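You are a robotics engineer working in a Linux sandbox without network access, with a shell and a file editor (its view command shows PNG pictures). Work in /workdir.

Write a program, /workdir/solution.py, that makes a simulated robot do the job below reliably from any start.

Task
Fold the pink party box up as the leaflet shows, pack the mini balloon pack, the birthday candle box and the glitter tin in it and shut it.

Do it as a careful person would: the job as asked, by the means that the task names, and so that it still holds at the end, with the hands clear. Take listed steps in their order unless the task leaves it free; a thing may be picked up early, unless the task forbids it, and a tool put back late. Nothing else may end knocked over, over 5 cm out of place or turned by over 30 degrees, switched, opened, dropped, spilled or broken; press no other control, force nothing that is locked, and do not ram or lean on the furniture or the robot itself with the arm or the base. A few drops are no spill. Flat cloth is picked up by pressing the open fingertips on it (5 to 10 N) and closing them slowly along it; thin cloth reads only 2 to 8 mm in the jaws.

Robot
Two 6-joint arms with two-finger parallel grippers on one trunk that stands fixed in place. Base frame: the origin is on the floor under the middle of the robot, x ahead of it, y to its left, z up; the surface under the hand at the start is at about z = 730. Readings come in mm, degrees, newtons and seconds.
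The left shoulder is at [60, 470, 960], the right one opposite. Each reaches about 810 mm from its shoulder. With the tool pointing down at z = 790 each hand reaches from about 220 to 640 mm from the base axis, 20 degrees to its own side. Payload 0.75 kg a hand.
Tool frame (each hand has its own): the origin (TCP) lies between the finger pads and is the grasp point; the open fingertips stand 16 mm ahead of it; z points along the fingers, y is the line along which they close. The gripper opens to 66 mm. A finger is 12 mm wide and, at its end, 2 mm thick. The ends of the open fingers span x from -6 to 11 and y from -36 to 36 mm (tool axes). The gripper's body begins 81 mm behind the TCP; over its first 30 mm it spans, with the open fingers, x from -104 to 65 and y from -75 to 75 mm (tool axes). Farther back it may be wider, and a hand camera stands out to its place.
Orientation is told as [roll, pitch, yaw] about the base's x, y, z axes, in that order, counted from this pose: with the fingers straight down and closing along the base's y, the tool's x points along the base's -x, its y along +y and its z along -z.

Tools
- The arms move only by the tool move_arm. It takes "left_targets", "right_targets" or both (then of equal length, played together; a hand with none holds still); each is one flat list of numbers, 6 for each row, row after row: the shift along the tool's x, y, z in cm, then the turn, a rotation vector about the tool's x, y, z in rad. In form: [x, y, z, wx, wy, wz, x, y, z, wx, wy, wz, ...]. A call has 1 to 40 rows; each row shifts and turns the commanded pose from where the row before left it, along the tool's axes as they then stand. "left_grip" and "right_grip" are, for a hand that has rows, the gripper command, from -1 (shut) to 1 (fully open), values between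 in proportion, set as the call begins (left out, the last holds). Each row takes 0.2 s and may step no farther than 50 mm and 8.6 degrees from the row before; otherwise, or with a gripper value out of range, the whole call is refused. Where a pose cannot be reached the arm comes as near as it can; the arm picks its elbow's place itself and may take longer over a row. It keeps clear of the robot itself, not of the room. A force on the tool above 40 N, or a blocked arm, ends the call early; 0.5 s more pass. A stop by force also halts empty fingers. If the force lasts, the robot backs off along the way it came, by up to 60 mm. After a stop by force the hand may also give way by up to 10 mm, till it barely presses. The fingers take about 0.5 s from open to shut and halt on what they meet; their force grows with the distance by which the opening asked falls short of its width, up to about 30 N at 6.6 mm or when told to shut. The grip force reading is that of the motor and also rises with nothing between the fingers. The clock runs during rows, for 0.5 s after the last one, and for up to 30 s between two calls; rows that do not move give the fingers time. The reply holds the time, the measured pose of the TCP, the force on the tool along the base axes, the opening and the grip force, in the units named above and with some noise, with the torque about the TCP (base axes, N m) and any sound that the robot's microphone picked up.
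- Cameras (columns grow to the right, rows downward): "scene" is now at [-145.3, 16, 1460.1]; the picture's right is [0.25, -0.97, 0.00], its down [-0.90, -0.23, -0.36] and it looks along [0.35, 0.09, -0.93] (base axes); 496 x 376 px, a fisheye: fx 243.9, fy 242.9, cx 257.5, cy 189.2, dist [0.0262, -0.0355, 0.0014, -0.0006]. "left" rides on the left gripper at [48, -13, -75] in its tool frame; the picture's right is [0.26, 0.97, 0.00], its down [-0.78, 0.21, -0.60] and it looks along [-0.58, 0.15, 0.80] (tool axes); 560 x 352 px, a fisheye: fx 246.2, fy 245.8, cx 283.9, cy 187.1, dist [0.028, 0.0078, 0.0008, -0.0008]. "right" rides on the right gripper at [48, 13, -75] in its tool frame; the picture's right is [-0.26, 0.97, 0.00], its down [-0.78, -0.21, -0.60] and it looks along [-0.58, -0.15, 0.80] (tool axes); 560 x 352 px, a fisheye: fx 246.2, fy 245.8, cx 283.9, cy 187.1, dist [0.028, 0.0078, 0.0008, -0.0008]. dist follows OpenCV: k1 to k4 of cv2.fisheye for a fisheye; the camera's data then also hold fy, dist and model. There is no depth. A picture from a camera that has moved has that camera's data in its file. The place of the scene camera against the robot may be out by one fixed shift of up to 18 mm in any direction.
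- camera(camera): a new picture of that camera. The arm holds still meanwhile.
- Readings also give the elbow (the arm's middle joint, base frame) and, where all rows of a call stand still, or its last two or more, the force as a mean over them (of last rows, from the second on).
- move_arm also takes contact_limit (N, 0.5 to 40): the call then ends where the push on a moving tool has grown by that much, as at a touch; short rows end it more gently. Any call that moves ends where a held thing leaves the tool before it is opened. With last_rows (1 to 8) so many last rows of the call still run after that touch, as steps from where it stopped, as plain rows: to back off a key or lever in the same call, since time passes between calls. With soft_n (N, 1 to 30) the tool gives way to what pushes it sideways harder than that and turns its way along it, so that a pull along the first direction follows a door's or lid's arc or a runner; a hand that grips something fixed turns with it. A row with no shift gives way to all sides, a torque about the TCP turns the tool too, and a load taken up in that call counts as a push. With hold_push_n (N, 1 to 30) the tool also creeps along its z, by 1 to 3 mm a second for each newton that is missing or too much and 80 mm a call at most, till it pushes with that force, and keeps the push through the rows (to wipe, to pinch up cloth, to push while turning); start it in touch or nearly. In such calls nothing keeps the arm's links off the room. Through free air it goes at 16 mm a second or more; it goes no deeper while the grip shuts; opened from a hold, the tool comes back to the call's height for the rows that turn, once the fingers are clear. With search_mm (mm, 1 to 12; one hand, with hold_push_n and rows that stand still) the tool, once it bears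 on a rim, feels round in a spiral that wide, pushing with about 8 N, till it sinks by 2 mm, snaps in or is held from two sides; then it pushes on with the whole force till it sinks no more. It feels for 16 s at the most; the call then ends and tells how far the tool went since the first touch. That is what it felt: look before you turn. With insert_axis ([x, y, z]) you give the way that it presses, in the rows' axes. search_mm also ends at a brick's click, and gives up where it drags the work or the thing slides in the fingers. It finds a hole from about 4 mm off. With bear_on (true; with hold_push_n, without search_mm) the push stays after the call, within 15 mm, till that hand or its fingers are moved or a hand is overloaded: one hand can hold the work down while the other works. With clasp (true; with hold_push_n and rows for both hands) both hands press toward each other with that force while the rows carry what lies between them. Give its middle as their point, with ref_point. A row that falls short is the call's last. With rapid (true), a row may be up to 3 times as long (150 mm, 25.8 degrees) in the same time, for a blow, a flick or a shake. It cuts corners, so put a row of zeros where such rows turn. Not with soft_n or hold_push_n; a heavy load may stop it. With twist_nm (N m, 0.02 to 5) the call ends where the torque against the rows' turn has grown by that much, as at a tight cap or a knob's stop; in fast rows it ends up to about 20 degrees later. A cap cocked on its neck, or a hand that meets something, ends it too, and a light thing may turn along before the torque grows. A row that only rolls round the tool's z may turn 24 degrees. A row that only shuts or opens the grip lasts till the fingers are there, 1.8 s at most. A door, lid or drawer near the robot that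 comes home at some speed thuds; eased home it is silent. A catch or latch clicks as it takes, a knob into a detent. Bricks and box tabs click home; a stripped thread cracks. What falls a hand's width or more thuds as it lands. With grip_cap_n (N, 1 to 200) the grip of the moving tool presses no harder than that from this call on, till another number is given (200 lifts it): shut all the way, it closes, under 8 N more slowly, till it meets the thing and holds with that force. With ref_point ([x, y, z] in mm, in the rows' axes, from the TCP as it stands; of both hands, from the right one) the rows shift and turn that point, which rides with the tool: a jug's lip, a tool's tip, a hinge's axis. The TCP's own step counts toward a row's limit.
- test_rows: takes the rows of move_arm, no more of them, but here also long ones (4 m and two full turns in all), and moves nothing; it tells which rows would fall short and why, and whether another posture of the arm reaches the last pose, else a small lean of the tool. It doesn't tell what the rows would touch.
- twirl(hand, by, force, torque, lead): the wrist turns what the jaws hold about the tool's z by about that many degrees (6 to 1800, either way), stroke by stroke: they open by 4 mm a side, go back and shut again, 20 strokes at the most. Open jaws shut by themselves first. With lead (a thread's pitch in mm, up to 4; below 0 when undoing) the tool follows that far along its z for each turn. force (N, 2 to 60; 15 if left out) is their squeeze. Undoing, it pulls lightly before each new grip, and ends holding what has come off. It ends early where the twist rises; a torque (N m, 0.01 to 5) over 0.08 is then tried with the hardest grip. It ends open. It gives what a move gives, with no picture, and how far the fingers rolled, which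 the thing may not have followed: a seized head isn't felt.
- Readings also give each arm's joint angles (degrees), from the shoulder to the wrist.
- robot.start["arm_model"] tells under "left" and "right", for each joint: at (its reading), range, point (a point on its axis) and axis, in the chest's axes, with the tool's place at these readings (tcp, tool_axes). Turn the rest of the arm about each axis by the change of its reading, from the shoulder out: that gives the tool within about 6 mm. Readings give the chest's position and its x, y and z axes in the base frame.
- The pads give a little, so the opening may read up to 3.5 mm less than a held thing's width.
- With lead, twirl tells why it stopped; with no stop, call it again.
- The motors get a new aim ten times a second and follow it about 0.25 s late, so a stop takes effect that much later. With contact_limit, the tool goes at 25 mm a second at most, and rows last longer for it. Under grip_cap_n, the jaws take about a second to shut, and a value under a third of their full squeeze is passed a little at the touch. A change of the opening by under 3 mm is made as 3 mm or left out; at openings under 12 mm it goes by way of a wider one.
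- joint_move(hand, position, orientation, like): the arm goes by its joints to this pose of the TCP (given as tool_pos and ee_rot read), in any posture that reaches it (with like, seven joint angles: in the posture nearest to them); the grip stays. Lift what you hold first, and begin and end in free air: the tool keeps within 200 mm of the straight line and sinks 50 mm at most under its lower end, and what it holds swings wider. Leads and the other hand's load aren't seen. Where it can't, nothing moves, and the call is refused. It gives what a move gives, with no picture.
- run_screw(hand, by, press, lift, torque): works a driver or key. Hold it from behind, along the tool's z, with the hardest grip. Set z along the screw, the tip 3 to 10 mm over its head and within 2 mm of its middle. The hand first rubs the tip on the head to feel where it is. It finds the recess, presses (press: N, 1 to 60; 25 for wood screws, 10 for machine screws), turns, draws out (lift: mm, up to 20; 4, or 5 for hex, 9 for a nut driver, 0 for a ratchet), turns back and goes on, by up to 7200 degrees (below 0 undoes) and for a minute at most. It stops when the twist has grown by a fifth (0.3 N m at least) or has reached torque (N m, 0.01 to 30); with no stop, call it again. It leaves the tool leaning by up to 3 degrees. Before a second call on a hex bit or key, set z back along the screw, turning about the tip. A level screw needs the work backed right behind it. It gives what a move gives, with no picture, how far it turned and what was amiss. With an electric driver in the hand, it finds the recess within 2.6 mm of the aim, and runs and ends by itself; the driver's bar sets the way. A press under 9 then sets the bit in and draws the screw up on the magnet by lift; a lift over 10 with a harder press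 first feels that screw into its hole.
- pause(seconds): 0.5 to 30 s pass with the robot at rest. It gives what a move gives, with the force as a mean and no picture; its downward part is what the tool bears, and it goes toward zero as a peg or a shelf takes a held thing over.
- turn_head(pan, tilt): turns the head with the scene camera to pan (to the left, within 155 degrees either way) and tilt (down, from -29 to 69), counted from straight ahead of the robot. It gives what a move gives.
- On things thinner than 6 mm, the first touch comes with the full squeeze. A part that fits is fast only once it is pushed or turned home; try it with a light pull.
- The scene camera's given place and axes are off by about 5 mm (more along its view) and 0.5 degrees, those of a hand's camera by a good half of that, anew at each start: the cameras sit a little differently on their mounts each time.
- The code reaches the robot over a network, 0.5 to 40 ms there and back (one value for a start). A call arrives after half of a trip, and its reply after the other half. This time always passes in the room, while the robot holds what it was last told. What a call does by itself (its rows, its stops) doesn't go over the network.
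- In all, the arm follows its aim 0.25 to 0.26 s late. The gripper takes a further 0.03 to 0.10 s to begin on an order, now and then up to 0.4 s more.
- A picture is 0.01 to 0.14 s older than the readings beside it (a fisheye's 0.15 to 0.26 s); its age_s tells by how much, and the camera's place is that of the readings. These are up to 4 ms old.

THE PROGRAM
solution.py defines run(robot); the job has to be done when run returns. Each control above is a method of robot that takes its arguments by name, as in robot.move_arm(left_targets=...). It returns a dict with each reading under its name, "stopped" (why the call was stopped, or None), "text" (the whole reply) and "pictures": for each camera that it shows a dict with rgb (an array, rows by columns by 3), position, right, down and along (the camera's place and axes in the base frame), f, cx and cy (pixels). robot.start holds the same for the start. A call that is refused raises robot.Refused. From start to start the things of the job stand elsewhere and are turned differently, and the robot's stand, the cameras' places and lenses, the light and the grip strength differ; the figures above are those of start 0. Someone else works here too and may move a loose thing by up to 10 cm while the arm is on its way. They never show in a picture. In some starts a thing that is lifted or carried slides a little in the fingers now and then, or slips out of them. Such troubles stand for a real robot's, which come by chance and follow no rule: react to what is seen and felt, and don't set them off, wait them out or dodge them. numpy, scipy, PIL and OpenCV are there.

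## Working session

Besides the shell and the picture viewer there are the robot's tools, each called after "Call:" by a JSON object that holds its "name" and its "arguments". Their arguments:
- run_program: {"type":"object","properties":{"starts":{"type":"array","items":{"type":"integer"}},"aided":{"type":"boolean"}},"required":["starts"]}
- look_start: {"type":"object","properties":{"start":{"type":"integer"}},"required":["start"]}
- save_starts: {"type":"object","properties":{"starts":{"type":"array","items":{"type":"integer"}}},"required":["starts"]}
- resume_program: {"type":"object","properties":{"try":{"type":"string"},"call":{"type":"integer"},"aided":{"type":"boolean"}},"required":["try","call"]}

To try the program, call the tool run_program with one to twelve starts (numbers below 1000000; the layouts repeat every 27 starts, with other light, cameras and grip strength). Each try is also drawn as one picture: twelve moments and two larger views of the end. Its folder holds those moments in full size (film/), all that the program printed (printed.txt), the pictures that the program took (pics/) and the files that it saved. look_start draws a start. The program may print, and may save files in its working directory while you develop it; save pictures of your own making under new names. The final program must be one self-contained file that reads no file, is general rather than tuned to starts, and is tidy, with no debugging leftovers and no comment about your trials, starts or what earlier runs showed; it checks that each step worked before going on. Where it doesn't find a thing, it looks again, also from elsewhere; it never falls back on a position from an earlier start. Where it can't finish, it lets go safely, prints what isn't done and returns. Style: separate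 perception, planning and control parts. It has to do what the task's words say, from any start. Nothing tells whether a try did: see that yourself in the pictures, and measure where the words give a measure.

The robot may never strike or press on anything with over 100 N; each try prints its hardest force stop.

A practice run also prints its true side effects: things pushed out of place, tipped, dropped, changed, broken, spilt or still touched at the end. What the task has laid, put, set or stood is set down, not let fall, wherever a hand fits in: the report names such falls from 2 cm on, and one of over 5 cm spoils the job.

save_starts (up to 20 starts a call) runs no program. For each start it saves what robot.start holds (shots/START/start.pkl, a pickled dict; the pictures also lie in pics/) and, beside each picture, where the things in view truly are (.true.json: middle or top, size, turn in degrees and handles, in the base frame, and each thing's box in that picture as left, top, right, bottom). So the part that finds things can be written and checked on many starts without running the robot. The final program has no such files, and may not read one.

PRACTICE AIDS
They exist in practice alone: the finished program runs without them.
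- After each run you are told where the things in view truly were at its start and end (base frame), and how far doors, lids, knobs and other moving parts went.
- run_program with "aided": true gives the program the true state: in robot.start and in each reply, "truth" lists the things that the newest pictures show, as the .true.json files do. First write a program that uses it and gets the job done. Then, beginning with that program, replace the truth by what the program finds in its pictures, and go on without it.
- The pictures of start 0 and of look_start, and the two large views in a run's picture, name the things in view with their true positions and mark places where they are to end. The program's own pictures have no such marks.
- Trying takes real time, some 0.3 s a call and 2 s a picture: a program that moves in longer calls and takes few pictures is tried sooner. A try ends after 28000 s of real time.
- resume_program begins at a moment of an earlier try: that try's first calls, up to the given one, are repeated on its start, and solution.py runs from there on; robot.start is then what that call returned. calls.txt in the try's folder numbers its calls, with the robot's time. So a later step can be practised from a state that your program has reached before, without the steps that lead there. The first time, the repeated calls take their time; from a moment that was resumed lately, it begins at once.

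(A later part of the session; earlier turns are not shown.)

Call:
{"name": "run_program", "arguments": {"starts": [130,131,132,133,134,135,136,137,138,139,140,141], "aided": true}}

```text
start 130: the program ran to its end; ended at 866 s after 543 calls; force stops 1, the hardest at 40 N; side effects: none; picture: runs/095_start130/film.png
truly, at the start (base frame, mm): pink party box middle [265.0, 278.0, 731.0], turned -126.0 degrees; mini balloon pack middle [436.0, -194.0, 747.0], turned -116.0 degrees; pink party box inside top [268.0, 275.0, 733.0], turned -126.0 degrees; birthday candle box middle [289.0, -108.0, 747.0], turned -123.0 degrees; glitter tin middle [363.0, -151.0, 747.0], turned -120.0 degrees; pink party box left back ear middle [388.0, 314.0, 731.0], turned to 0.0 degrees (shut 90.0, open 0.0); pink party box back wall middle [329.0, 231.0, 731.0], turned to -0.0 degrees (shut 90.0, open 0.0); pink party box left lid wing middle [446.0, 259.0, 731.0], turned to 0.0 degrees (shut 90.0, open 0.0); pink party box left outer wall middle [331.0, 367.0, 731.0], turned to -0.0 degrees (shut 90.0, open 0.0); pink party box lid middle [391.0, 185.0, 731.0], turned to -0.0 degrees (shut 90.0, open 0.0); pink party box left wall top middle [349.0, 392.0, 731.0], turned to -0.0 degrees (shut 90.0, open 0.0); pink party box left inner wall middle [367.0, 416.0, 731.0], turned to -0.0 degrees (shut 90.0, open 0.0); pink party box tuck flap middle [451.0, 141.0, 731.0], turned to -0.0 degrees (shut 90.0, open 0.0); pink party box right back ear middle [267.0, 149.0, 731.0], turned to 0.0 degrees (shut 90.0, open 0.0); pink party box left front ear middle [263.0, 406.0, 731.0], turned to -0.0 degrees (shut 90.0, open 0.0); pink party box right lid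 wing middle [337.0, 111.0, 731.0], turned to 0.0 degrees (shut 90.0, open 0.0)
truly, at the end (base frame, mm): pink party box inside top [322.0, 105.0, 733.0], turned -90.0 degrees; goods board middle [363.0, -151.0, 734.0], turned -120.0 degrees; pink party box right wall top middle [319.0, 24.0, 787.0], turned to 81.4 degrees (shut 90.0, open 0.0); pink party box right outer wall middle [319.0, 21.0, 759.0], turned to 89.5 degrees (shut 90.0, open 0.0); pink party box right inner wall middle [319.0, 28.0, 761.0], turned to 97.7 degrees (shut 90.0, open 0.0); pink party box right lid wing middle [319.0, 34.0, 764.0], turned to 94.1 degrees (shut 90.0, open 0.0); pink party box left wall top middle [318.0, 185.0, 787.0], turned to 80.9 degrees (shut 90.0, open 0.0); pink party box lid middle [319.0, 105.0, 784.0], turned to 91.3 degrees (shut 90.0, open 0.0); pink party box left outer wall middle [318.0, 188.0, 759.0], turned to 89.6 degrees (shut 90.0, open 0.0); pink party box left inner wall middle [318.0, 181.0, 761.0], turned to 98.2 degrees (shut 90.0, open 0.0); pink party box left front ear middle [288.0, 184.0, 758.0], turned to 89.4 degrees (shut 90.0, open 0.0); pink party box back wall middle [369.0, 105.0, 759.0], turned to 91.3 degrees (shut 90.0, open 0.0); pink party box tuck flap middle [269.0, 104.0, 758.0], turned to 88.2 degrees (shut 90.0, open 0.0); pink party box front wall middle [266.0, 104.0, 759.0], turned to 89.2 degrees (shut 90.0, open 0.0); link plug middle [618.0, -14.0, 738.0], turned 166.0 degrees; link lead middle [640.0, -147.0, 733.0]
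truly, parts that move: pink party box left back ear turns from 90 (shut) to 0 (open) degrees: 0 at the start, -3.1 to 141.5 on the way, 89.5 at the end; pink party box back wall turns from 90 (shut) to 0 (open) degrees: -0 at the start, -0.2 to 135.8 on the way, 91.3 at the end; pink party box left lid wing turns from 90 (shut) to 0 (open) degrees: 0 at the start, -1.3 to 164.7 on the way, 95.4 at the end; pink party box left outer wall turns from 90 (shut) to 0 (open) degrees: -0 at the start, -0.1 to 90.5 on the way, 89.6 at the end; pink party box lid turns from 90 (shut) to 0 (open) degrees: -0 at the start, -3.8 to 91.3 on the way, 91.3 at the end; pink party box left wall top turns from 90 (shut) to 0 (open) degrees: -0 at the start, -0 to 95.4 on the way, 80.9 at the end; pink party box left inner wall turns from 90 (shut) to 0 (open) degrees: -0 at the start, -2.7 to 107.5 on the way, 98.2 at the end; pink party box tuck flap turns from 90 (shut) to 0 (open) degrees: -0 at the start, -0 to 114.9 on the way, 88.2 at the end
Trouble in raising the front and back walls: stopped in row 3 (left hand): the force on the tool passed its limit at 40 N (the readings are from after the stop)
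The box is folded, packed and shut.

start 131: the program ran to its end; ended at 828 s after 503 calls; force stops 0; side effects: none; picture: runs/095_start131/film.png
truly, at the start (base frame, mm): pink party box middle [388.0, 224.0, 731.0], turned -97.0 degrees; mini balloon pack middle [413.0, -243.0, 747.0], turned 177.0 degrees; pink party box inside top [392.0, 224.0, 733.0], turned -97.0 degrees; birthday candle box middle [432.0, -75.0, 747.0], turned 170.0 degrees; glitter tin middle [423.0, -159.0, 747.0], turned 173.0 degrees; goods board middle [423.0, -159.0, 734.0], turned 173.0 degrees; pink party box front wall middle [310.0, 234.0, 731.0], turned to 0.0 degrees (shut 90.0, open 0.0); pink party box right inner wall middle [368.0, 54.0, 731.0], turned to -0.0 degrees (shut 90.0, open 0.0); pink party box right front ear middle [299.0, 132.0, 731.0], turned to -0.0 degrees (shut 90.0, open 0.0); pink party box right outer wall middle [375.0, 114.0, 731.0], turned to -0.0 degrees (shut 90.0, open 0.0); pink party box back wall middle [467.0, 215.0, 731.0], turned to -0.0 degrees (shut 90.0, open 0.0); pink party box left front ear middle [323.0, 335.0, 731.0], turned to -0.0 degrees (shut 90.0, open 0.0); pink party box left outer wall middle [401.0, 335.0, 731.0], turned to -0.0 degrees (shut 90.0, open 0.0); pink party box right wall top middle [372.0, 84.0, 731.0], turned to -0.0 degrees (shut 90.0, open 0.0); pink party box right back ear middle [454.0, 114.0, 731.0], turned to 0.0 degrees (shut 90.0, open 0.0); pink party box left wall top middle [405.0, 365.0, 731.0], turned to -0.0 degrees (shut 90.0, open 0.0)
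truly, at the end (base frame, mm): pink party box inside top [317.0, 104.0, 733.0], turned -90.0 degrees; pink party box right wall top middle [314.0, 24.0, 787.0], turned to 82.3 degrees (shut 90.0, open 0.0); goods board middle [423.0, -159.0, 734.0], turned 173.0 degrees; pink party box right outer wall middle [314.0, 21.0, 759.0], turned to 89.5 degrees (shut 90.0, open 0.0); pink party box right inner wall middle [314.0, 28.0, 761.0], turned to 96.9 degrees (shut 90.0, open 0.0); pink party box right lid wing middle [314.0, 35.0, 765.0], turned to 96.2 degrees (shut 90.0, open 0.0); pink party box left wall top middle [313.0, 185.0, 787.0], turned to 83.2 degrees (shut 90.0, open 0.0); pink party box left outer wall middle [313.0, 188.0, 759.0], turned to 89.5 degrees (shut 90.0, open 0.0); pink party box left inner wall middle [313.0, 181.0, 761.0], turned to 96.0 degrees (shut 90.0, open 0.0); pink party box lid middle [314.0, 104.0, 785.0], turned to 90.3 degrees (shut 90.0, open 0.0); pink party box back wall middle [364.0, 105.0, 759.0], turned to 91.2 degrees (shut 90.0, open 0.0); pink party box tuck flap middle [264.0, 104.0, 760.0], turned to 89.3 degrees (shut 90.0, open 0.0); pink party box front wall middle [261.0, 104.0, 759.0], turned to 89.2 degrees (shut 90.0, open 0.0)
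truly, parts that move: pink party box front wall turns from 90 (shut) to 0 (open) degrees: 0 at the start, 0 to 138.8 on the way, 89.2 at the end; pink party box right inner wall turns from 90 (shut) to 0 (open) degrees: -0 at the start, -3.4 to 105.6 on the way, 96.9 at the end; pink party box right front ear turns from 90 (shut) to 0 (open) degrees: -0 at the start, -5.7 to 135.7 on the way, 89.4 at the end; pink party box right outer wall turns from 90 (shut) to 0 (open) degrees: -0 at the start, -6.5 to 90.5 on the way, 89.5 at the end; pink party box back wall turns from 90 (shut) to 0 (open) degrees: -0 at the start, -0.4 to 136.3 on the way, 91.2 at the end; pink party box left front ear turns from 90 (shut) to 0 (open) degrees: -0 at the start, -5.7 to 139.7 on the way, 89.4 at the end; pink party box left outer wall turns from 90 (shut) to 0 (open) degrees: -0 at the start, -0.2 to 90.5 on the way, 89.5 at the end; pink party box right wall top turns from 90 (shut) to 0 (open) degrees: -0 at the start, -1.3 to 99.5 on the way, 82.3 at the end
The box is folded, packed and shut.

start 132: the program ran to its end; ended at 823 s after 513 calls; force stops 0; side effects: none; picture: runs/095_start132/film.png
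truly, at the start (base frame, mm): pink party box middle [316.0, 146.0, 731.0], turned -112.0 degrees; mini balloon pack middle [453.0, -152.0, 747.0], turned -93.0 degrees; pink party box inside top [319.0, 145.0, 733.0], turned -112.0 degrees; birthday candle box middle [284.0, -131.0, 747.0], turned -100.0 degrees; glitter tin middle [368.0, -142.0, 747.0], turned -97.0 degrees; goods board middle [368.0, -142.0, 734.0], turned -97.0 degrees; pink party box back wall middle [389.0, 116.0, 731.0], turned to -0.0 degrees (shut 90.0, open 0.0); pink party box front wall middle [243.0, 176.0, 731.0], turned to 0.0 degrees (shut 90.0, open 0.0); pink party box right outer wall middle [273.0, 44.0, 731.0], turned to -0.0 degrees (shut 90.0, open 0.0); pink party box right back ear middle [348.0, 22.0, 731.0], turned to 0.0 degrees (shut 90.0, open 0.0); pink party box left outer wall middle [358.0, 249.0, 731.0], turned to -0.0 degrees (shut 90.0, open 0.0); pink party box left back ear middle [426.0, 211.0, 731.0], turned to 0.0 degrees (shut 90.0, open 0.0); pink party box right front ear middle [205.0, 81.0, 731.0], turned to -0.0 degrees (shut 90.0, open 0.0); pink party box right wall top middle [262.0, 15.0, 731.0], turned to -0.0 degrees (shut 90.0, open 0.0); pink party box lid middle [460.0, 87.0, 731.0], turned to -0.0 degrees (shut 90.0, open 0.0); pink party box left front ear middle [283.0, 270.0, 731.0], turned to -0.0 degrees (shut 90.0, open 0.0)
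truly, at the end (base frame, mm): pink party box inside top [329.0, 105.0, 733.0], turned -90.0 degrees; goods board middle [368.0, -142.0, 734.0], turned -97.0 degrees; pink party box right wall top middle [324.0, 25.0, 787.0], turned to 87.1 degrees (shut 90.0, open 0.0); pink party box right outer wall middle [324.0, 22.0, 759.0], turned to 89.5 degrees (shut 90.0, open 0.0); pink party box right lid wing middle [325.0, 34.0, 764.0], turned to 93.9 degrees (shut 90.0, open 0.0); pink party box right inner wall middle [324.0, 29.0, 760.0], turned to 92.2 degrees (shut 90.0, open 0.0); pink party box left wall top middle [325.0, 185.0, 787.0], turned to 81.6 degrees (shut 90.0, open 0.0); pink party box left outer wall middle [325.0, 189.0, 759.0], turned to 89.5 degrees (shut 90.0, open 0.0); pink party box lid middle [325.0, 105.0, 784.0], turned to 91.3 degrees (shut 90.0, open 0.0); pink party box left inner wall middle [325.0, 181.0, 761.0], turned to 97.5 degrees (shut 90.0, open 0.0); pink party box left front ear middle [295.0, 185.0, 758.0], turned to 89.4 degrees (shut 90.0, open 0.0); pink party box back wall middle [375.0, 105.0, 759.0], turned to 91.3 degrees (shut 90.0, open 0.0); pink party box tuck flap middle [276.0, 105.0, 758.0], turned to 88.3 degrees (shut 90.0, open 0.0); pink party box front wall middle [273.0, 105.0, 759.0], turned to 89.1 degrees (shut 90.0, open 0.0); box leaflet middle [637.0, 587.0, 863.0], turned -77.0 degrees; link lead middle [640.0, -147.0, 733.0]
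truly, parts that move: pink party box back wall turns from 90 (shut) to 0 (open) degrees: -0 at the start, -0.1 to 135.7 on the way, 91.3 at the end; pink party box front wall turns from 90 (shut) to 0 (open) degrees: 0 at the start, 0 to 138 on the way, 89.1 at the end; pink party box right outer wall turns from 90 (shut) to 0 (open) degrees: -0 at the start, -5.8 to 90.5 on the way, 89.5 at the end; pink party box right back ear turns from 90 (shut) to 0 (open) degrees: 0 at the start, -1.3 to 138.3 on the way, 89.4 at the end; pink party box left outer wall turns from 90 (shut) to 0 (open) degrees: -0 at the start, -0.2 to 90.5 on the way, 89.5 at the end; pink party box left back ear turns from 90 (shut) to 0 (open) degrees: 0 at the start, -1.5 to 143.1 on the way, 89.4 at the end; pink party box right front ear turns from 90 (shut) to 0 (open) degrees: -0 at the start, -4.6 to 136.4 on the way, 89.4 at the end; pink party box right wall top turns from 90 (shut) to 0 (open) degrees: -0 at the start, -1.4 to 99.5 on the way, 87.1 at the end
The box is folded, packed and shut.

start 133: the program ran to its end; ended at 833 s after 522 calls; force stops 0; side effects: none; picture: runs/095_start133/film.png
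truly, at the start (base frame, mm): pink party box middle [442.0, 234.0, 731.0], turned -59.0 degrees; mini balloon pack middle [536.0, -141.0, 747.0], turned -93.0 degrees; pink party box inside top [445.0, 236.0, 733.0], turned -59.0 degrees; birthday candle box middle [368.0, -120.0, 747.0], turned -100.0 degrees; glitter tin middle [452.0, -131.0, 747.0], turned -97.0 degrees; goods board middle [452.0, -131.0, 734.0], turned -97.0 degrees; pink party box front wall middle [375.0, 194.0, 731.0], turned to 0.0 degrees (shut 90.0, open 0.0); pink party box left front ear middle [323.0, 282.0, 731.0], turned to -0.0 degrees (shut 90.0, open 0.0); pink party box left outer wall middle [385.0, 329.0, 731.0], turned to -0.0 degrees (shut 90.0, open 0.0); pink party box left wall top middle [369.0, 356.0, 731.0], turned to -0.0 degrees (shut 90.0, open 0.0); pink party box right front ear middle [428.0, 107.0, 731.0], turned to -0.0 degrees (shut 90.0, open 0.0); pink party box left inner wall middle [353.0, 382.0, 731.0], turned to -0.0 degrees (shut 90.0, open 0.0); pink party box back wall middle [510.0, 275.0, 731.0], turned to -0.0 degrees (shut 90.0, open 0.0); pink party box left back ear middle [456.0, 362.0, 731.0], turned to 0.0 degrees (shut 90.0, open 0.0); pink party box right outer wall middle [499.0, 139.0, 731.0], turned to -0.0 degrees (shut 90.0, open 0.0); pink party box right back ear middle [561.0, 187.0, 731.0], turned to 0.0 degrees (shut 90.0, open 0.0)
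truly, at the end (base frame, mm): pink party box inside top [323.0, 109.0, 733.0], turned -90.0 degrees; pink party box right wall top middle [320.0, 29.0, 787.0], turned to 87.3 degrees (shut 90.0, open 0.0); goods board middle [452.0, -131.0, 734.0], turned -97.0 degrees; pink party box right outer wall middle [320.0, 25.0, 759.0], turned to 89.5 degrees (shut 90.0, open 0.0); pink party box right inner wall middle [320.0, 32.0, 760.0], turned to 91.9 degrees (shut 90.0, open 0.0); pink party box right lid wing middle [321.0, 39.0, 764.0], turned to 95.6 degrees (shut 90.0, open 0.0); pink party box left wall top middle [319.0, 189.0, 787.0], turned to 87.0 degrees (shut 90.0, open 0.0); pink party box left outer wall middle [319.0, 192.0, 759.0], turned to 89.5 degrees (shut 90.0, open 0.0); pink party box left inner wall middle [319.0, 185.0, 760.0], turned to 92.2 degrees (shut 90.0, open 0.0); pink party box left front ear middle [289.0, 189.0, 758.0], turned to 89.4 degrees (shut 90.0, open 0.0); pink party box lid middle [320.0, 109.0, 784.0], turned to 91.4 degrees (shut 90.0, open 0.0); pink party box back wall middle [370.0, 109.0, 759.0], turned to 91.2 degrees (shut 90.0, open 0.0); pink party box tuck flap middle [271.0, 108.0, 758.0], turned to 88.2 degrees (shut 90.0, open 0.0); pink party box front wall middle [268.0, 108.0, 759.0], turned to 89.2 degrees (shut 90.0, open 0.0)
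truly, parts that move: pink party box front wall turns from 90 (shut) to 0 (open) degrees: 0 at the start, -0.1 to 138.3 on the way, 89.2 at the end; pink party box left front ear turns from 90 (shut) to 0 (open) degrees: -0 at the start, -4.8 to 140 on the way, 89.4 at the end; pink party box left outer wall turns from 90 (shut) to 0 (open) degrees: -0 at the start, -0.1 to 90.5 on the way, 89.5 at the end; pink party box left wall top turns from 90 (shut) to 0 (open) degrees: -0 at the start, -0 to 99.3 on the way, 87 at the end; pink party box right front ear turns from 90 (shut) to 0 (open) degrees: -0 at the start, -4.8 to 139.5 on the way, 90 at the end; pink party box left inner wall turns from 90 (shut) to 0 (open) degrees: -0 at the start, -2.9 to 109.8 on the way, 92.2 at the end; pink party box back wall turns from 90 (shut) to 0 (open) degrees: -0 at the start, -0.3 to 135.1 on the way, 91.2 at the end; pink party box left back ear turns from 90 (shut) to 0 (open) degrees: 0 at the start, -1.5 to 145 on the way, 89.4 at the end
The box is folded, packed and shut.

start 134: the program ran to its end; ended at 816 s after 487 calls; force stops 0; side effects: none; picture: runs/095_start134/film.png
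truly, at the start (base frame, mm): pink party box middle [366.0, 224.0, 731.0], turned -82.0 degrees; mini balloon pack middle [538.0, -92.0, 747.0], turned -75.0 degrees; pink party box inside top [370.0, 225.0, 733.0], turned -82.0 degrees; birthday candle box middle [371.0, -126.0, 747.0], turned -82.0 degrees; glitter tin middle [455.0, -109.0, 747.0], turned -79.0 degrees; pink party box right outer wall middle [382.0, 115.0, 731.0], turned to -0.0 degrees (shut 90.0, open 0.0); pink party box back wall middle [444.0, 236.0, 731.0], turned to -0.0 degrees (shut 90.0, open 0.0); pink party box front wall middle [288.0, 213.0, 731.0], turned to 0.0 degrees (shut 90.0, open 0.0); pink party box right back ear middle [457.0, 134.0, 731.0], turned to 0.0 degrees (shut 90.0, open 0.0); pink party box right front ear middle [304.0, 112.0, 731.0], turned to -0.0 degrees (shut 90.0, open 0.0); pink party box right wall top middle [386.0, 84.0, 731.0], turned to -0.0 degrees (shut 90.0, open 0.0); pink party box right inner wall middle [391.0, 54.0, 731.0], turned to -0.0 degrees (shut 90.0, open 0.0); goods board middle [455.0, -109.0, 734.0], turned -79.0 degrees; pink party box left outer wall middle [350.0, 334.0, 731.0], turned to -0.0 degrees (shut 90.0, open 0.0); pink party box left back ear middle [428.0, 337.0, 731.0], turned to 0.0 degrees (shut 90.0, open 0.0); pink party box lid middle [521.0, 247.0, 731.0], turned to -0.0 degrees (shut 90.0, open 0.0)
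truly, at the end (base frame, mm): pink party box inside top [328.0, 105.0, 733.0], turned -89.0 degrees; pink party box right wall top middle [325.0, 25.0, 787.0], turned to 85.6 degrees (shut 90.0, open 0.0); goods board middle [455.0, -109.0, 734.0], turned -79.0 degrees; pink party box right outer wall middle [325.0, 22.0, 759.0], turned to 89.5 degrees (shut 90.0, open 0.0); pink party box right lid wing middle [325.0, 35.0, 766.0], turned to 96.1 degrees (shut 90.0, open 0.0); pink party box right inner wall middle [325.0, 29.0, 760.0], turned to 93.7 degrees (shut 90.0, open 0.0); pink party box left wall top middle [323.0, 185.0, 787.0], turned to 87.1 degrees (shut 90.0, open 0.0); pink party box left outer wall middle [323.0, 189.0, 759.0], turned to 89.5 degrees (shut 90.0, open 0.0); pink party box lid middle [325.0, 105.0, 785.0], turned to 90.3 degrees (shut 90.0, open 0.0); pink party box left inner wall middle [323.0, 182.0, 760.0], turned to 92.1 degrees (shut 90.0, open 0.0); pink party box back wall middle [375.0, 106.0, 759.0], turned to 90.8 degrees (shut 90.0, open 0.0); pink party box tuck flap middle [275.0, 105.0, 760.0], turned to 89.2 degrees (shut 90.0, open 0.0); pink party box front wall middle [272.0, 105.0, 759.0], turned to 89.5 degrees (shut 90.0, open 0.0)
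truly, parts that move: pink party box right outer wall turns from 90 (shut) to 0 (open) degrees: -0 at the start, -6.9 to 90.5 on the way, 89.5 at the end; pink party box back wall turns from 90 (shut) to 0 (open) degrees: -0 at the start, -0.3 to 134.8 on the way, 90.8 at the end; pink party box front wall turns from 90 (shut) to 0 (open) degrees: 0 at the start, 0 to 137.9 on the way, 89.5 at the end; pink party box right back ear turns from 90 (shut) to 0 (open) degrees: 0 at the start, -0.8 to 138.5 on the way, 89.4 at the end; pink party box right front ear turns from 90 (shut) to 0 (open) degrees: -0 at the start, -4.3 to 136.2 on the way, 89.4 at the end; pink party box right wall top turns from 90 (shut) to 0 (open) degrees: -0 at the start, -0.1 to 99.5 on the way, 85.6 at the end; pink party box right inner wall turns from 90 (shut) to 0 (open) degrees: -0 at the start, -3.1 to 109.7 on the way, 93.7 at the end; pink party box left outer wall turns from 90 (shut) to 0 (open) degrees: -0 at the start, -0.2 to 90.5 on the way, 89.5 at the end
The box is folded, packed and shut.

start 135: the program ran to its end; ended at 900 s after 552 calls; force stops 1, the hardest at 40 N; side effects: none; picture: runs/095_start135/film.png
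truly, at the start (base frame, mm): pink party box middle [308.0, 209.0, 731.0], turned -98.0 degrees; mini balloon pack middle [395.0, -74.0, 747.0], turned -16.0 degrees; pink party box inside top [312.0, 209.0, 733.0], turned -98.0 degrees; birthday candle box middle [337.0, -234.0, 747.0], turned -23.0 degrees; glitter tin middle [366.0, -154.0, 747.0], turned -20.0 degrees; goods board middle [366.0, -154.0, 734.0], turned -20.0 degrees; pink party box right outer wall middle [293.0, 99.0, 731.0], turned to -0.0 degrees (shut 90.0, open 0.0); pink party box right back ear middle [371.0, 97.0, 731.0], turned to 0.0 degrees (shut 90.0, open 0.0); pink party box back wall middle [387.0, 198.0, 731.0], turned to -0.0 degrees (shut 90.0, open 0.0); pink party box right wall top middle [289.0, 69.0, 731.0], turned to -0.0 degrees (shut 90.0, open 0.0); pink party box right inner wall middle [285.0, 39.0, 731.0], turned to -0.0 degrees (shut 90.0, open 0.0); pink party box right front ear middle [217.0, 118.0, 731.0], turned to -0.0 degrees (shut 90.0, open 0.0); pink party box front wall middle [230.0, 220.0, 731.0], turned to 0.0 degrees (shut 90.0, open 0.0); pink party box right lid wing middle [451.0, 97.0, 731.0], turned to 0.0 degrees (shut 90.0, open 0.0); pink party box lid middle [463.0, 188.0, 731.0], turned to -0.0 degrees (shut 90.0, open 0.0); pink party box left outer wall middle [323.0, 319.0, 731.0], turned to -0.0 degrees (shut 90.0, open 0.0)
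truly, at the end (base frame, mm): pink party box inside top [321.0, 110.0, 733.0], turned -89.0 degrees; goods board middle [366.0, -154.0, 734.0], turned -20.0 degrees; pink party box right wall top middle [318.0, 29.0, 787.0], turned to 83.8 degrees (shut 90.0, open 0.0); pink party box right outer wall middle [318.0, 26.0, 759.0], turned to 89.5 degrees (shut 90.0, open 0.0); pink party box right inner wall middle [318.0, 33.0, 761.0], turned to 95.4 degrees (shut 90.0, open 0.0); pink party box right lid wing middle [319.0, 39.0, 764.0], turned to 94.2 degrees (shut 90.0, open 0.0); pink party box left wall top middle [316.0, 190.0, 787.0], turned to 81.3 degrees (shut 90.0, open 0.0); pink party box left outer wall middle [316.0, 193.0, 759.0], turned to 89.6 degrees (shut 90.0, open 0.0); pink party box left inner wall middle [316.0, 186.0, 761.0], turned to 97.8 degrees (shut 90.0, open 0.0); pink party box left front ear middle [286.0, 189.0, 758.0], turned to 89.4 degrees (shut 90.0, open 0.0); pink party box lid middle [317.0, 110.0, 784.0], turned to 91.3 degrees (shut 90.0, open 0.0); pink party box back wall middle [368.0, 110.0, 759.0], turned to 91.3 degrees (shut 90.0, open 0.0); pink party box tuck flap middle [268.0, 109.0, 758.0], turned to 88.2 degrees (shut 90.0, open 0.0); pink party box front wall middle [265.0, 109.0, 759.0], turned to 89.2 degrees (shut 90.0, open 0.0); box leaflet middle [637.0, 585.0, 863.0], turned -98.0 degrees; link lead middle [640.0, -147.0, 733.0]
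truly, parts that move: pink party box right outer wall turns from 90 (shut) to 0 (open) degrees: -0 at the start, -6.1 to 90.5 on the way, 89.5 at the end; pink party box right back ear turns from 90 (shut) to 0 (open) degrees: 0 at the start, -0.8 to 139.2 on the way, 90 at the end; pink party box back wall turns from 90 (shut) to 0 (open) degrees: -0 at the start, -0.2 to 135.1 on the way, 91.3 at the end; pink party box right wall top turns from 90 (shut) to 0 (open) degrees: -0 at the start, -2.4 to 99.4 on the way, 83.8 at the end; pink party box right inner wall turns from 90 (shut) to 0 (open) degrees: -0 at the start, -3.1 to 109.6 on the way, 95.4 at the end; pink party box right front ear turns from 90 (shut) to 0 (open) degrees: -0 at the start, -5.8 to 136.5 on the way, 89.6 at the end; pink party box front wall turns from 90 (shut) to 0 (open) degrees: 0 at the start, 0 to 138.9 on the way, 89.2 at the end; pink party box right lid wing turns from 90 (shut) to 0 (open) degrees: 0 at the start, -9.6 to 158.8 on the way, 94.2 at the end
Trouble in raising the front and back walls: stopped in row 1 (left hand): the force on the tool passed its limit at 40 N (the readings are from after the stop)
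The box is folded, packed and shut.

start 136: the program ran to its end; ended at 836 s after 505 calls; force stops 0; side effects: none; picture: runs/095_start136/film.png
truly, at the start (base frame, mm): pink party box middle [309.0, 226.0, 731.0], turned -98.0 degrees; mini balloon pack middle [439.0, -95.0, 747.0], turned -37.0 degrees; pink party box inside top [313.0, 226.0, 733.0], turned -98.0 degrees; birthday candle box middle [329.0, -225.0, 747.0], turned -44.0 degrees; glitter tin middle [384.0, -160.0, 747.0], turned -41.0 degrees; goods board middle [384.0, -160.0, 734.0], turned -41.0 degrees; pink party box back wall middle [388.0, 215.0, 731.0], turned to -0.0 degrees (shut 90.0, open 0.0); pink party box left back ear middle [400.0, 317.0, 731.0], turned to 0.0 degrees (shut 90.0, open 0.0); pink party box left outer wall middle [325.0, 336.0, 731.0], turned to -0.0 degrees (shut 90.0, open 0.0); pink party box right back ear middle [372.0, 114.0, 731.0], turned to 0.0 degrees (shut 90.0, open 0.0); pink party box right inner wall middle [286.0, 56.0, 731.0], turned to -0.0 degrees (shut 90.0, open 0.0); pink party box front wall middle [232.0, 237.0, 731.0], turned to 0.0 degrees (shut 90.0, open 0.0); pink party box lid middle [464.0, 205.0, 731.0], turned to -0.0 degrees (shut 90.0, open 0.0); pink party box right outer wall middle [294.0, 116.0, 731.0], turned to -0.0 degrees (shut 90.0, open 0.0); link lead middle [640.0, -147.0, 733.0]; pink party box left wall top middle [329.0, 367.0, 731.0], turned to -0.0 degrees (shut 90.0, open 0.0)
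truly, at the end (base frame, mm): pink party box inside top [324.0, 108.0, 733.0], turned -88.0 degrees; goods board middle [384.0, -160.0, 734.0], turned -41.0 degrees; pink party box right wall top middle [323.0, 28.0, 787.0], turned to 85.8 degrees (shut 90.0, open 0.0); pink party box right outer wall middle [323.0, 25.0, 759.0], turned to 89.5 degrees (shut 90.0, open 0.0); pink party box right lid wing middle [323.0, 38.0, 765.0], turned to 94.9 degrees (shut 90.0, open 0.0); pink party box right inner wall middle [323.0, 32.0, 760.0], turned to 93.4 degrees (shut 90.0, open 0.0); pink party box left wall top middle [317.0, 188.0, 787.0], turned to 81.9 degrees (shut 90.0, open 0.0); pink party box left outer wall middle [317.0, 191.0, 759.0], turned to 89.5 degrees (shut 90.0, open 0.0); pink party box left inner wall middle [317.0, 184.0, 761.0], turned to 97.3 degrees (shut 90.0, open 0.0); pink party box left front ear middle [288.0, 187.0, 758.0], turned to 89.4 degrees (shut 90.0, open 0.0); pink party box lid middle [321.0, 108.0, 785.0], turned to 90.3 degrees (shut 90.0, open 0.0); pink party box back wall middle [371.0, 110.0, 759.0], turned to 91.3 degrees (shut 90.0, open 0.0); pink party box tuck flap middle [271.0, 106.0, 760.0], turned to 89.3 degrees (shut 90.0, open 0.0); pink party box front wall middle [268.0, 106.0, 759.0], turned to 89.1 degrees (shut 90.0, open 0.0); box leaflet middle [645.0, 578.0, 863.0], turned -73.0 degrees; link lead middle [640.0, -147.0, 733.0]
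truly, parts that move: pink party box back wall turns from 90 (shut) to 0 (open) degrees: -0 at the start, -0.1 to 135.2 on the way, 91.3 at the end; pink party box left back ear turns from 90 (shut) to 0 (open) degrees: 0 at the start, -2.8 to 144.1 on the way, 89.4 at the end; pink party box left outer wall turns from 90 (shut) to 0 (open) degrees: -0 at the start, -0.1 to 90.5 on the way, 89.5 at the end; pink party box right back ear turns from 90 (shut) to 0 (open) degrees: 0 at the start, -0.9 to 139.3 on the way, 89.7 at the end; pink party box right inner wall turns from 90 (shut) to 0 (open) degrees: -0 at the start, -3.4 to 110.2 on the way, 93.4 at the end; pink party box front wall turns from 90 (shut) to 0 (open) degrees: 0 at the start, 0 to 138.5 on the way, 89.1 at the end; pink party box lid turns from 90 (shut) to 0 (open) degrees: -0 at the start, -4.2 to 90.3 on the way, 90.3 at the end; pink party box right outer wall turns from 90 (shut) to 0 (open) degrees: -0 at the start, -6.3 to 90.5 on the way, 89.5 at the end
The box is folded, packed and shut.

start 137: the program ran to its end; ended at 818 s after 514 calls; force stops 0; side effects: none; picture: runs/095_start137/film.png
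truly, at the start (base frame, mm): pink party box middle [350.0, 254.0, 731.0], turned -94.0 degrees; mini balloon pack middle [300.0, -98.0, 747.0], turned 54.0 degrees; pink party box inside top [354.0, 253.0, 733.0], turned -94.0 degrees; birthday candle box middle [430.0, -207.0, 747.0], turned 47.0 degrees; glitter tin middle [365.0, -152.0, 747.0], turned 50.0 degrees; pink party box right outer wall middle [343.0, 143.0, 731.0], turned to -0.0 degrees (shut 90.0, open 0.0); goods board middle [365.0, -152.0, 734.0], turned 50.0 degrees; pink party box right back ear middle [421.0, 147.0, 731.0], turned to 0.0 degrees (shut 90.0, open 0.0); pink party box right wall top middle [341.0, 112.0, 731.0], turned to -0.0 degrees (shut 90.0, open 0.0); pink party box back wall middle [429.0, 249.0, 731.0], turned to -0.0 degrees (shut 90.0, open 0.0); pink party box right inner wall middle [339.0, 82.0, 731.0], turned to -0.0 degrees (shut 90.0, open 0.0); pink party box right front ear middle [266.0, 156.0, 731.0], turned to -0.0 degrees (shut 90.0, open 0.0); pink party box front wall middle [271.0, 258.0, 731.0], turned to 0.0 degrees (shut 90.0, open 0.0); pink party box right lid wing middle [501.0, 152.0, 731.0], turned to 0.0 degrees (shut 90.0, open 0.0); pink party box lid middle [506.0, 244.0, 731.0], turned to -0.0 degrees (shut 90.0, open 0.0); pink party box left back ear middle [434.0, 351.0, 731.0], turned to 0.0 degrees (shut 90.0, open 0.0)
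truly, at the end (base frame, mm): pink party box inside top [311.0, 109.0, 733.0], turned -90.0 degrees; goods board middle [365.0, -152.0, 734.0], turned 50.0 degrees; pink party box right wall top middle [307.0, 29.0, 787.0], turned to 81.1 degrees (shut 90.0, open 0.0); pink party box right outer wall middle [307.0, 26.0, 759.0], turned to 89.6 degrees (shut 90.0, open 0.0); pink party box right inner wall middle [307.0, 33.0, 761.0], turned to 98.1 degrees (shut 90.0, open 0.0); pink party box right lid wing middle [308.0, 39.0, 765.0], turned to 95.0 degrees (shut 90.0, open 0.0); pink party box left wall top middle [306.0, 189.0, 787.0], turned to 83.0 degrees (shut 90.0, open 0.0); pink party box left outer wall middle [306.0, 193.0, 759.0], turned to 89.5 degrees (shut 90.0, open 0.0); pink party box left inner wall middle [306.0, 186.0, 761.0], turned to 96.2 degrees (shut 90.0, open 0.0); pink party box left front ear middle [277.0, 189.0, 758.0], turned to 89.4 degrees (shut 90.0, open 0.0); pink party box lid middle [307.0, 109.0, 785.0], turned to 90.9 degrees (shut 90.0, open 0.0); pink party box back wall middle [357.0, 109.0, 759.0], turned to 91.3 degrees (shut 90.0, open 0.0); pink party box tuck flap middle [258.0, 109.0, 759.0], turned to 88.6 degrees (shut 90.0, open 0.0); pink party box front wall middle [255.0, 109.0, 759.0], turned to 89.1 degrees (shut 90.0, open 0.0); box leaflet middle [600.0, 625.0, 863.0], turned -97.0 degrees; link lead middle [640.0, -147.0, 733.0]
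truly, parts that move: pink party box right outer wall turns from 90 (shut) to 0 (open) degrees: -0 at the start, -6.5 to 90.5 on the way, 89.6 at the end; pink party box right back ear turns from 90 (shut) to 0 (open) degrees: 0 at the start, -1.4 to 138.2 on the way, 90 at the end; pink party box right wall top turns from 90 (shut) to 0 (open) degrees: -0 at the start, -3.2 to 99.5 on the way, 81.1 at the end; pink party box back wall turns from 90 (shut) to 0 (open) degrees: -0 at the start, -1 to 135.9 on the way, 91.3 at the end; pink party box right inner wall turns from 90 (shut) to 0 (open) degrees: -0 at the start, -3 to 110 on the way, 98.1 at the end; pink party box right front ear turns from 90 (shut) to 0 (open) degrees: -0 at the start, -4.5 to 134.9 on the way, 90 at the end; pink party box front wall turns from 90 (shut) to 0 (open) degrees: 0 at the start, 0 to 138.1 on the way, 89.1 at the end; pink party box right lid wing turns from 90 (shut) to 0 (open) degrees: 0 at the start, -0.9 to 160 on the way, 95 at the end
The box is folded, packed and shut.

start 138: the program ran to its end; ended at 815 s after 498 calls; force stops 0; side effects: none; picture: runs/095_start138/film.png
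truly, at the start (base frame, mm): pink party box middle [349.0, 233.0, 731.0], turned -81.0 degrees; mini balloon pack middle [282.0, -198.0, 747.0], turned 126.0 degrees; pink party box inside top [353.0, 234.0, 733.0], turned -81.0 degrees; birthday candle box middle [427.0, -109.0, 747.0], turned 119.0 degrees; glitter tin middle [355.0, -154.0, 747.0], turned 122.0 degrees; pink party box back wall middle [427.0, 246.0, 731.0], turned to -0.0 degrees (shut 90.0, open 0.0); pink party box right back ear middle [442.0, 145.0, 731.0], turned to 0.0 degrees (shut 90.0, open 0.0); pink party box right outer wall middle [366.0, 124.0, 731.0], turned to -0.0 degrees (shut 90.0, open 0.0); goods board middle [355.0, -154.0, 734.0], turned 122.0 degrees; pink party box right wall top middle [371.0, 93.0, 731.0], turned to -0.0 degrees (shut 90.0, open 0.0); pink party box lid middle [503.0, 258.0, 731.0], turned to -0.0 degrees (shut 90.0, open 0.0); pink party box right lid wing middle [518.0, 168.0, 731.0], turned to 0.0 degrees (shut 90.0, open 0.0); pink party box front wall middle [271.0, 221.0, 731.0], turned to 0.0 degrees (shut 90.0, open 0.0); pink party box right front ear middle [288.0, 120.0, 731.0], turned to -0.0 degrees (shut 90.0, open 0.0); pink party box right inner wall middle [376.0, 64.0, 731.0], turned to -0.0 degrees (shut 90.0, open 0.0); pink party box left back ear middle [409.0, 347.0, 731.0], turned to 0.0 degrees (shut 90.0, open 0.0)
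truly, at the end (base frame, mm): pink party box inside top [332.0, 108.0, 733.0], turned -90.0 degrees; goods board middle [355.0, -154.0, 734.0], turned 122.0 degrees; pink party box right wall top middle [328.0, 27.0, 787.0], turned to 82.3 degrees (shut 90.0, open 0.0); pink party box right outer wall middle [328.0, 24.0, 759.0], turned to 89.5 degrees (shut 90.0, open 0.0); pink party box right inner wall middle [328.0, 31.0, 761.0], turned to 96.9 degrees (shut 90.0, open 0.0); pink party box right lid wing middle [329.0, 37.0, 764.0], turned to 95.2 degrees (shut 90.0, open 0.0); pink party box left wall top middle [328.0, 188.0, 787.0], turned to 82.9 degrees (shut 90.0, open 0.0); pink party box left outer wall middle [328.0, 191.0, 759.0], turned to 89.5 degrees (shut 90.0, open 0.0); pink party box lid middle [328.0, 108.0, 784.0], turned to 91.3 degrees (shut 90.0, open 0.0); pink party box left inner wall middle [328.0, 184.0, 761.0], turned to 96.2 degrees (shut 90.0, open 0.0); pink party box left front ear middle [298.0, 188.0, 758.0], turned to 89.4 degrees (shut 90.0, open 0.0); pink party box back wall middle [379.0, 108.0, 759.0], turned to 91.3 degrees (shut 90.0, open 0.0); pink party box tuck flap middle [279.0, 108.0, 758.0], turned to 88.3 degrees (shut 90.0, open 0.0); pink party box front wall middle [276.0, 108.0, 759.0], turned to 89.1 degrees (shut 90.0, open 0.0); link lead middle [640.0, -147.0, 733.0]; link plug middle [618.0, -14.0, 738.0], turned 166.0 degrees
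truly, parts that move: pink party box back wall turns from 90 (shut) to 0 (open) degrees: -0 at the start, -0.2 to 134.1 on the way, 91.3 at the end; pink party box right back ear turns from 90 (shut) to 0 (open) degrees: 0 at the start, -0.1 to 139.6 on the way, 89.4 at the end; pink party box right outer wall turns from 90 (shut) to 0 (open) degrees: -0 at the start, -6.3 to 90.5 on the way, 89.5 at the end; pink party box right wall top turns from 90 (shut) to 0 (open) degrees: -0 at the start, -2.2 to 99.5 on the way, 82.3 at the end; pink party box lid turns from 90 (shut) to 0 (open) degrees: -0 at the start, -5.9 to 91.3 on the way, 91.3 at the end; pink party box right lid wing turns from 90 (shut) to 0 (open) degrees: 0 at the start, -10.7 to 160.3 on the way, 95.2 at the end; pink party box front wall turns from 90 (shut) to 0 (open) degrees: 0 at the start, 0 to 138.6 on the way, 89.1 at the end; pink party box right front ear turns from 90 (shut) to 0 (open) degrees: -0 at the start, -5.3 to 138.7 on the way, 89.4 at the end
The box is folded, packed and shut.

start 139: the program ran to its end; ended at 841 s after 504 calls; force stops 0; side effects: none; picture: runs/095_start139/film.png
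truly, at the start (base frame, mm): pink party box middle [366.0, 293.0, 731.0], turned -107.0 degrees; mini balloon pack middle [505.0, -31.0, 747.0], turned -20.0 degrees; pink party box inside top [370.0, 292.0, 733.0], turned -107.0 degrees; birthday candle box middle [435.0, -185.0, 747.0], turned -27.0 degrees; glitter tin middle [470.0, -108.0, 747.0], turned -24.0 degrees; goods board middle [470.0, -108.0, 734.0], turned -24.0 degrees; pink party box left outer wall middle [399.0, 399.0, 731.0], turned to -0.0 degrees (shut 90.0, open 0.0); pink party box back wall middle [442.0, 270.0, 731.0], turned to -0.0 degrees (shut 90.0, open 0.0); pink party box front wall middle [291.0, 316.0, 731.0], turned to 0.0 degrees (shut 90.0, open 0.0); pink party box left back ear middle [470.0, 368.0, 731.0], turned to 0.0 degrees (shut 90.0, open 0.0); pink party box left wall top middle [408.0, 428.0, 731.0], turned to -0.0 degrees (shut 90.0, open 0.0); pink party box left front ear middle [322.0, 413.0, 731.0], turned to -0.0 degrees (shut 90.0, open 0.0); pink party box left inner wall middle [416.0, 457.0, 731.0], turned to -0.0 degrees (shut 90.0, open 0.0); pink party box right inner wall middle [316.0, 128.0, 731.0], turned to -0.0 degrees (shut 90.0, open 0.0); pink party box right outer wall middle [334.0, 187.0, 731.0], turned to -0.0 degrees (shut 90.0, open 0.0); pink party box lid middle [516.0, 247.0, 731.0], turned to -0.0 degrees (shut 90.0, open 0.0)
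truly, at the end (base frame, mm): pink party box inside top [326.0, 113.0, 733.0], turned -90.0 degrees; pink party box right wall top middle [322.0, 33.0, 787.0], turned to 86.0 degrees (shut 90.0, open 0.0); pink party box right outer wall middle [322.0, 29.0, 759.0], turned to 89.5 degrees (shut 90.0, open 0.0); pink party box right lid wing middle [323.0, 42.0, 764.0], turned to 93.5 degrees (shut 90.0, open 0.0); pink party box right inner wall middle [322.0, 37.0, 760.0], turned to 93.2 degrees (shut 90.0, open 0.0); goods board middle [470.0, -108.0, 734.0], turned -24.0 degrees; pink party box left wall top middle [321.0, 193.0, 787.0], turned to 84.5 degrees (shut 90.0, open 0.0); pink party box left outer wall middle [321.0, 197.0, 759.0], turned to 89.5 degrees (shut 90.0, open 0.0); pink party box left inner wall middle [321.0, 189.0, 760.0], turned to 94.7 degrees (shut 90.0, open 0.0); pink party box left front ear middle [292.0, 193.0, 758.0], turned to 89.4 degrees (shut 90.0, open 0.0); pink party box lid middle [322.0, 113.0, 784.0], turned to 91.3 degrees (shut 90.0, open 0.0); pink party box back wall middle [373.0, 113.0, 759.0], turned to 91.3 degrees (shut 90.0, open 0.0); pink party box tuck flap middle [273.0, 113.0, 758.0], turned to 88.3 degrees (shut 90.0, open 0.0); pink party box front wall middle [270.0, 113.0, 759.0], turned to 89.2 degrees (shut 90.0, open 0.0)
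truly, parts that move: pink party box left outer wall turns from 90 (shut) to 0 (open) degrees: -0 at the start, -0.2 to 90.5 on the way, 89.5 at the end; pink party box back wall turns from 90 (shut) to 0 (open) degrees: -0 at the start, -0.1 to 136.5 on the way, 91.3 at the end; pink party box front wall turns from 90 (shut) to 0 (open) degrees: 0 at the start, 0 to 138.4 on the way, 89.2 at the end; pink party box left back ear turns from 90 (shut) to 0 (open) degrees: 0 at the start, -2.4 to 143.5 on the way, 89.4 at the end; pink party box left wall top turns from 90 (shut) to 0 (open) degrees: -0 at the start, -0 to 98.8 on the way, 84.5 at the end; pink party box left front ear turns from 90 (shut) to 0 (open) degrees: -0 at the start, -5 to 140.4 on the way, 89.4 at the end; pink party box left inner wall turns from 90 (shut) to 0 (open) degrees: -0 at the start, -2.9 to 109.5 on the way, 94.7 at the end; pink party box right inner wall turns from 90 (shut) to 0 (open) degrees: -0 at the start, -3.5 to 106.6 on the way, 93.2 at the end
The box is folded, packed and shut.

start 140: the program ran to its end; ended at 840 s after 505 calls; force stops 0; side effects: none; picture: runs/095_start140/film.png
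truly, at the start (base frame, mm): pink party box middle [470.0, 286.0, 731.0], turned -87.0 degrees; mini balloon pack middle [491.0, -233.0, 747.0], turned 162.0 degrees; pink party box inside top [474.0, 286.0, 733.0], turned -87.0 degrees; birthday candle box middle [555.0, -76.0, 747.0], turned 155.0 degrees; glitter tin middle [523.0, -154.0, 747.0], turned 158.0 degrees; goods board middle [523.0, -154.0, 734.0], turned 158.0 degrees; pink party box right front ear middle [398.0, 180.0, 731.0], turned to -0.0 degrees (shut 90.0, open 0.0); pink party box front wall middle [391.0, 282.0, 731.0], turned to 0.0 degrees (shut 90.0, open 0.0); pink party box right outer wall middle [476.0, 175.0, 731.0], turned to -0.0 degrees (shut 90.0, open 0.0); pink party box right wall top middle [478.0, 145.0, 731.0], turned to -0.0 degrees (shut 90.0, open 0.0); pink party box right inner wall middle [479.0, 115.0, 731.0], turned to -0.0 degrees (shut 90.0, open 0.0); pink party box left front ear middle [387.0, 384.0, 731.0], turned to -0.0 degrees (shut 90.0, open 0.0); pink party box right back ear middle [553.0, 188.0, 731.0], turned to 0.0 degrees (shut 90.0, open 0.0); pink party box left outer wall middle [464.0, 397.0, 731.0], turned to -0.0 degrees (shut 90.0, open 0.0); pink party box back wall middle [549.0, 291.0, 731.0], turned to -0.0 degrees (shut 90.0, open 0.0); pink party box left wall top middle [462.0, 428.0, 731.0], turned to -0.0 degrees (shut 90.0, open 0.0)
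truly, at the end (base frame, mm): pink party box inside top [320.0, 101.0, 733.0], turned -91.0 degrees; pink party box right wall top middle [315.0, 20.0, 787.0], turned to 87.7 degrees (shut 90.0, open 0.0); pink party box right outer wall middle [315.0, 17.0, 759.0], turned to 89.5 degrees (shut 90.0, open 0.0); pink party box right lid wing middle [316.0, 31.0, 765.0], turned to 96.1 degrees (shut 90.0, open 0.0); pink party box right inner wall middle [315.0, 24.0, 760.0], turned to 91.5 degrees (shut 90.0, open 0.0); pink party box left wall top middle [317.0, 181.0, 787.0], turned to 85.2 degrees (shut 90.0, open 0.0); goods board middle [523.0, -154.0, 734.0], turned 158.0 degrees; pink party box lid middle [317.0, 101.0, 785.0], turned to 90.7 degrees (shut 90.0, open 0.0); pink party box left outer wall middle [317.0, 184.0, 759.0], turned to 89.5 degrees (shut 90.0, open 0.0); pink party box left inner wall middle [317.0, 177.0, 760.0], turned to 94.1 degrees (shut 90.0, open 0.0); pink party box left front ear middle [288.0, 181.0, 758.0], turned to 89.4 degrees (shut 90.0, open 0.0); pink party box back wall middle [367.0, 100.0, 759.0], turned to 91.3 degrees (shut 90.0, open 0.0); pink party box tuck flap middle [267.0, 101.0, 759.0], turned to 88.8 degrees (shut 90.0, open 0.0); pink party box front wall middle [264.0, 101.0, 759.0], turned to 89.1 degrees (shut 90.0, open 0.0)
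truly, parts that move: pink party box right front ear turns from 90 (shut) to 0 (open) degrees: -0 at the start, -5.1 to 139 on the way, 89.4 at the end; pink party box front wall turns from 90 (shut) to 0 (open) degrees: 0 at the start, 0 to 138.5 on the way, 89.1 at the end; pink party box right outer wall turns from 90 (shut) to 0 (open) degrees: -0 at the start, -6 to 90.5 on the way, 89.5 at the end; pink party box right wall top turns from 90 (shut) to 0 (open) degrees: -0 at the start, -1.2 to 99.5 on the way, 87.7 at the end; pink party box right inner wall turns from 90 (shut) to 0 (open) degrees: -0 at the start, -3.5 to 109.9 on the way, 91.5 at the end; pink party box left front ear turns from 90 (shut) to 0 (open) degrees: -0 at the start, -5.1 to 139.7 on the way, 89.4 at the end; pink party box right back ear turns from 90 (shut) to 0 (open) degrees: 0 at the start, -1.4 to 141.2 on the way, 89.4 at the end; pink party box left outer wall turns from 90 (shut) to 0 (open) degrees: -0 at the start, -0.2 to 90.5 on the way, 89.5 at the end
The box is folded, packed and shut.

start 141: the program ran to its end; ended at 895 s after 560 calls; force stops 1, the hardest at 40 N; side effects: none; picture: runs/095_start141/film.png
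truly, at the start (base frame, mm): pink party box middle [409.0, 228.0, 731.0], turned -74.0 degrees; mini balloon pack middle [515.0, -153.0, 747.0], turned -86.0 degrees; pink party box inside top [413.0, 229.0, 733.0], turned -74.0 degrees; birthday candle box middle [345.0, -153.0, 747.0], turned -93.0 degrees; glitter tin middle [430.0, -153.0, 747.0], turned -90.0 degrees; goods board middle [430.0, -153.0, 734.0], turned -90.0 degrees; pink party box front wall middle [333.0, 206.0, 731.0], turned to 0.0 degrees (shut 90.0, open 0.0); pink party box right front ear middle [362.0, 108.0, 731.0], turned to -0.0 degrees (shut 90.0, open 0.0); pink party box right outer wall middle [439.0, 121.0, 731.0], turned to -0.0 degrees (shut 90.0, open 0.0); pink party box right wall top middle [447.0, 91.0, 731.0], turned to -0.0 degrees (shut 90.0, open 0.0); pink party box right inner wall middle [456.0, 62.0, 731.0], turned to -0.0 degrees (shut 90.0, open 0.0); pink party box left front ear middle [306.0, 305.0, 731.0], turned to -0.0 degrees (shut 90.0, open 0.0); pink party box right back ear middle [511.0, 150.0, 731.0], turned to 0.0 degrees (shut 90.0, open 0.0); pink party box left outer wall middle [379.0, 334.0, 731.0], turned to -0.0 degrees (shut 90.0, open 0.0); pink party box back wall middle [485.0, 249.0, 731.0], turned to -0.0 degrees (shut 90.0, open 0.0); pink party box left wall top middle [370.0, 364.0, 731.0], turned to -0.0 degrees (shut 90.0, open 0.0)
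truly, at the end (base frame, mm): pink party box inside top [316.0, 109.0, 733.0], turned -89.0 degrees; pink party box right wall top middle [313.0, 28.0, 787.0], turned to 81.5 degrees (shut 90.0, open 0.0); goods board middle [430.0, -153.0, 734.0], turned -90.0 degrees; pink party box right outer wall middle [313.0, 25.0, 759.0], turned to 89.5 degrees (shut 90.0, open 0.0); pink party box right inner wall middle [313.0, 32.0, 761.0], turned to 97.7 degrees (shut 90.0, open 0.0); pink party box right lid wing middle [313.0, 38.0, 764.0], turned to 93.4 degrees (shut 90.0, open 0.0); pink party box left wall top middle [311.0, 189.0, 787.0], turned to 82.6 degrees (shut 90.0, open 0.0); pink party box left outer wall middle [311.0, 192.0, 759.0], turned to 89.5 degrees (shut 90.0, open 0.0); pink party box left inner wall middle [311.0, 185.0, 761.0], turned to 96.5 degrees (shut 90.0, open 0.0); pink party box lid middle [312.0, 109.0, 784.0], turned to 91.3 degrees (shut 90.0, open 0.0); pink party box left front ear middle [282.0, 188.0, 758.0], turned to 89.4 degrees (shut 90.0, open 0.0); pink party box back wall middle [363.0, 109.0, 759.0], turned to 91.3 degrees (shut 90.0, open 0.0); pink party box tuck flap middle [263.0, 108.0, 758.0], turned to 88.3 degrees (shut 90.0, open 0.0); pink party box front wall middle [260.0, 108.0, 759.0], turned to 89.1 degrees (shut 90.0, open 0.0)
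truly, parts that move: pink party box front wall turns from 90 (shut) to 0 (open) degrees: 0 at the start, 0 to 137.7 on the way, 89.1 at the end; pink party box right front ear turns from 90 (shut) to 0 (open) degrees: -0 at the start, -4 to 135.6 on the way, 89.8 at the end; pink party box right outer wall turns from 90 (shut) to 0 (open) degrees: -0 at the start, -5.8 to 90.5 on the way, 89.5 at the end; pink party box right wall top turns from 90 (shut) to 0 (open) degrees: -0 at the start, -5.1 to 99.5 on the way, 81.5 at the end; pink party box right inner wall turns from 90 (shut) to 0 (open) degrees: -0 at the start, -3 to 109.1 on the way, 97.7 at the end; pink party box left front ear turns from 90 (shut) to 0 (open) degrees: -0 at the start, -4 to 141.4 on the way, 89.4 at the end; pink party box right back ear turns from 90 (shut) to 0 (open) degrees: 0 at the start, -0.9 to 140.1 on the way, 89.9 at the end; pink party box left outer wall turns from 90 (shut) to 0 (open) degrees: -0 at the start, -0.2 to 90.5 on the way, 89.5 at the end
Trouble in raising the front and back walls: stopped in row 2 (left hand): the force on the tool passed its limit at 40 N (the readings are from after the stop)
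The box is folded, packed and shut.
```

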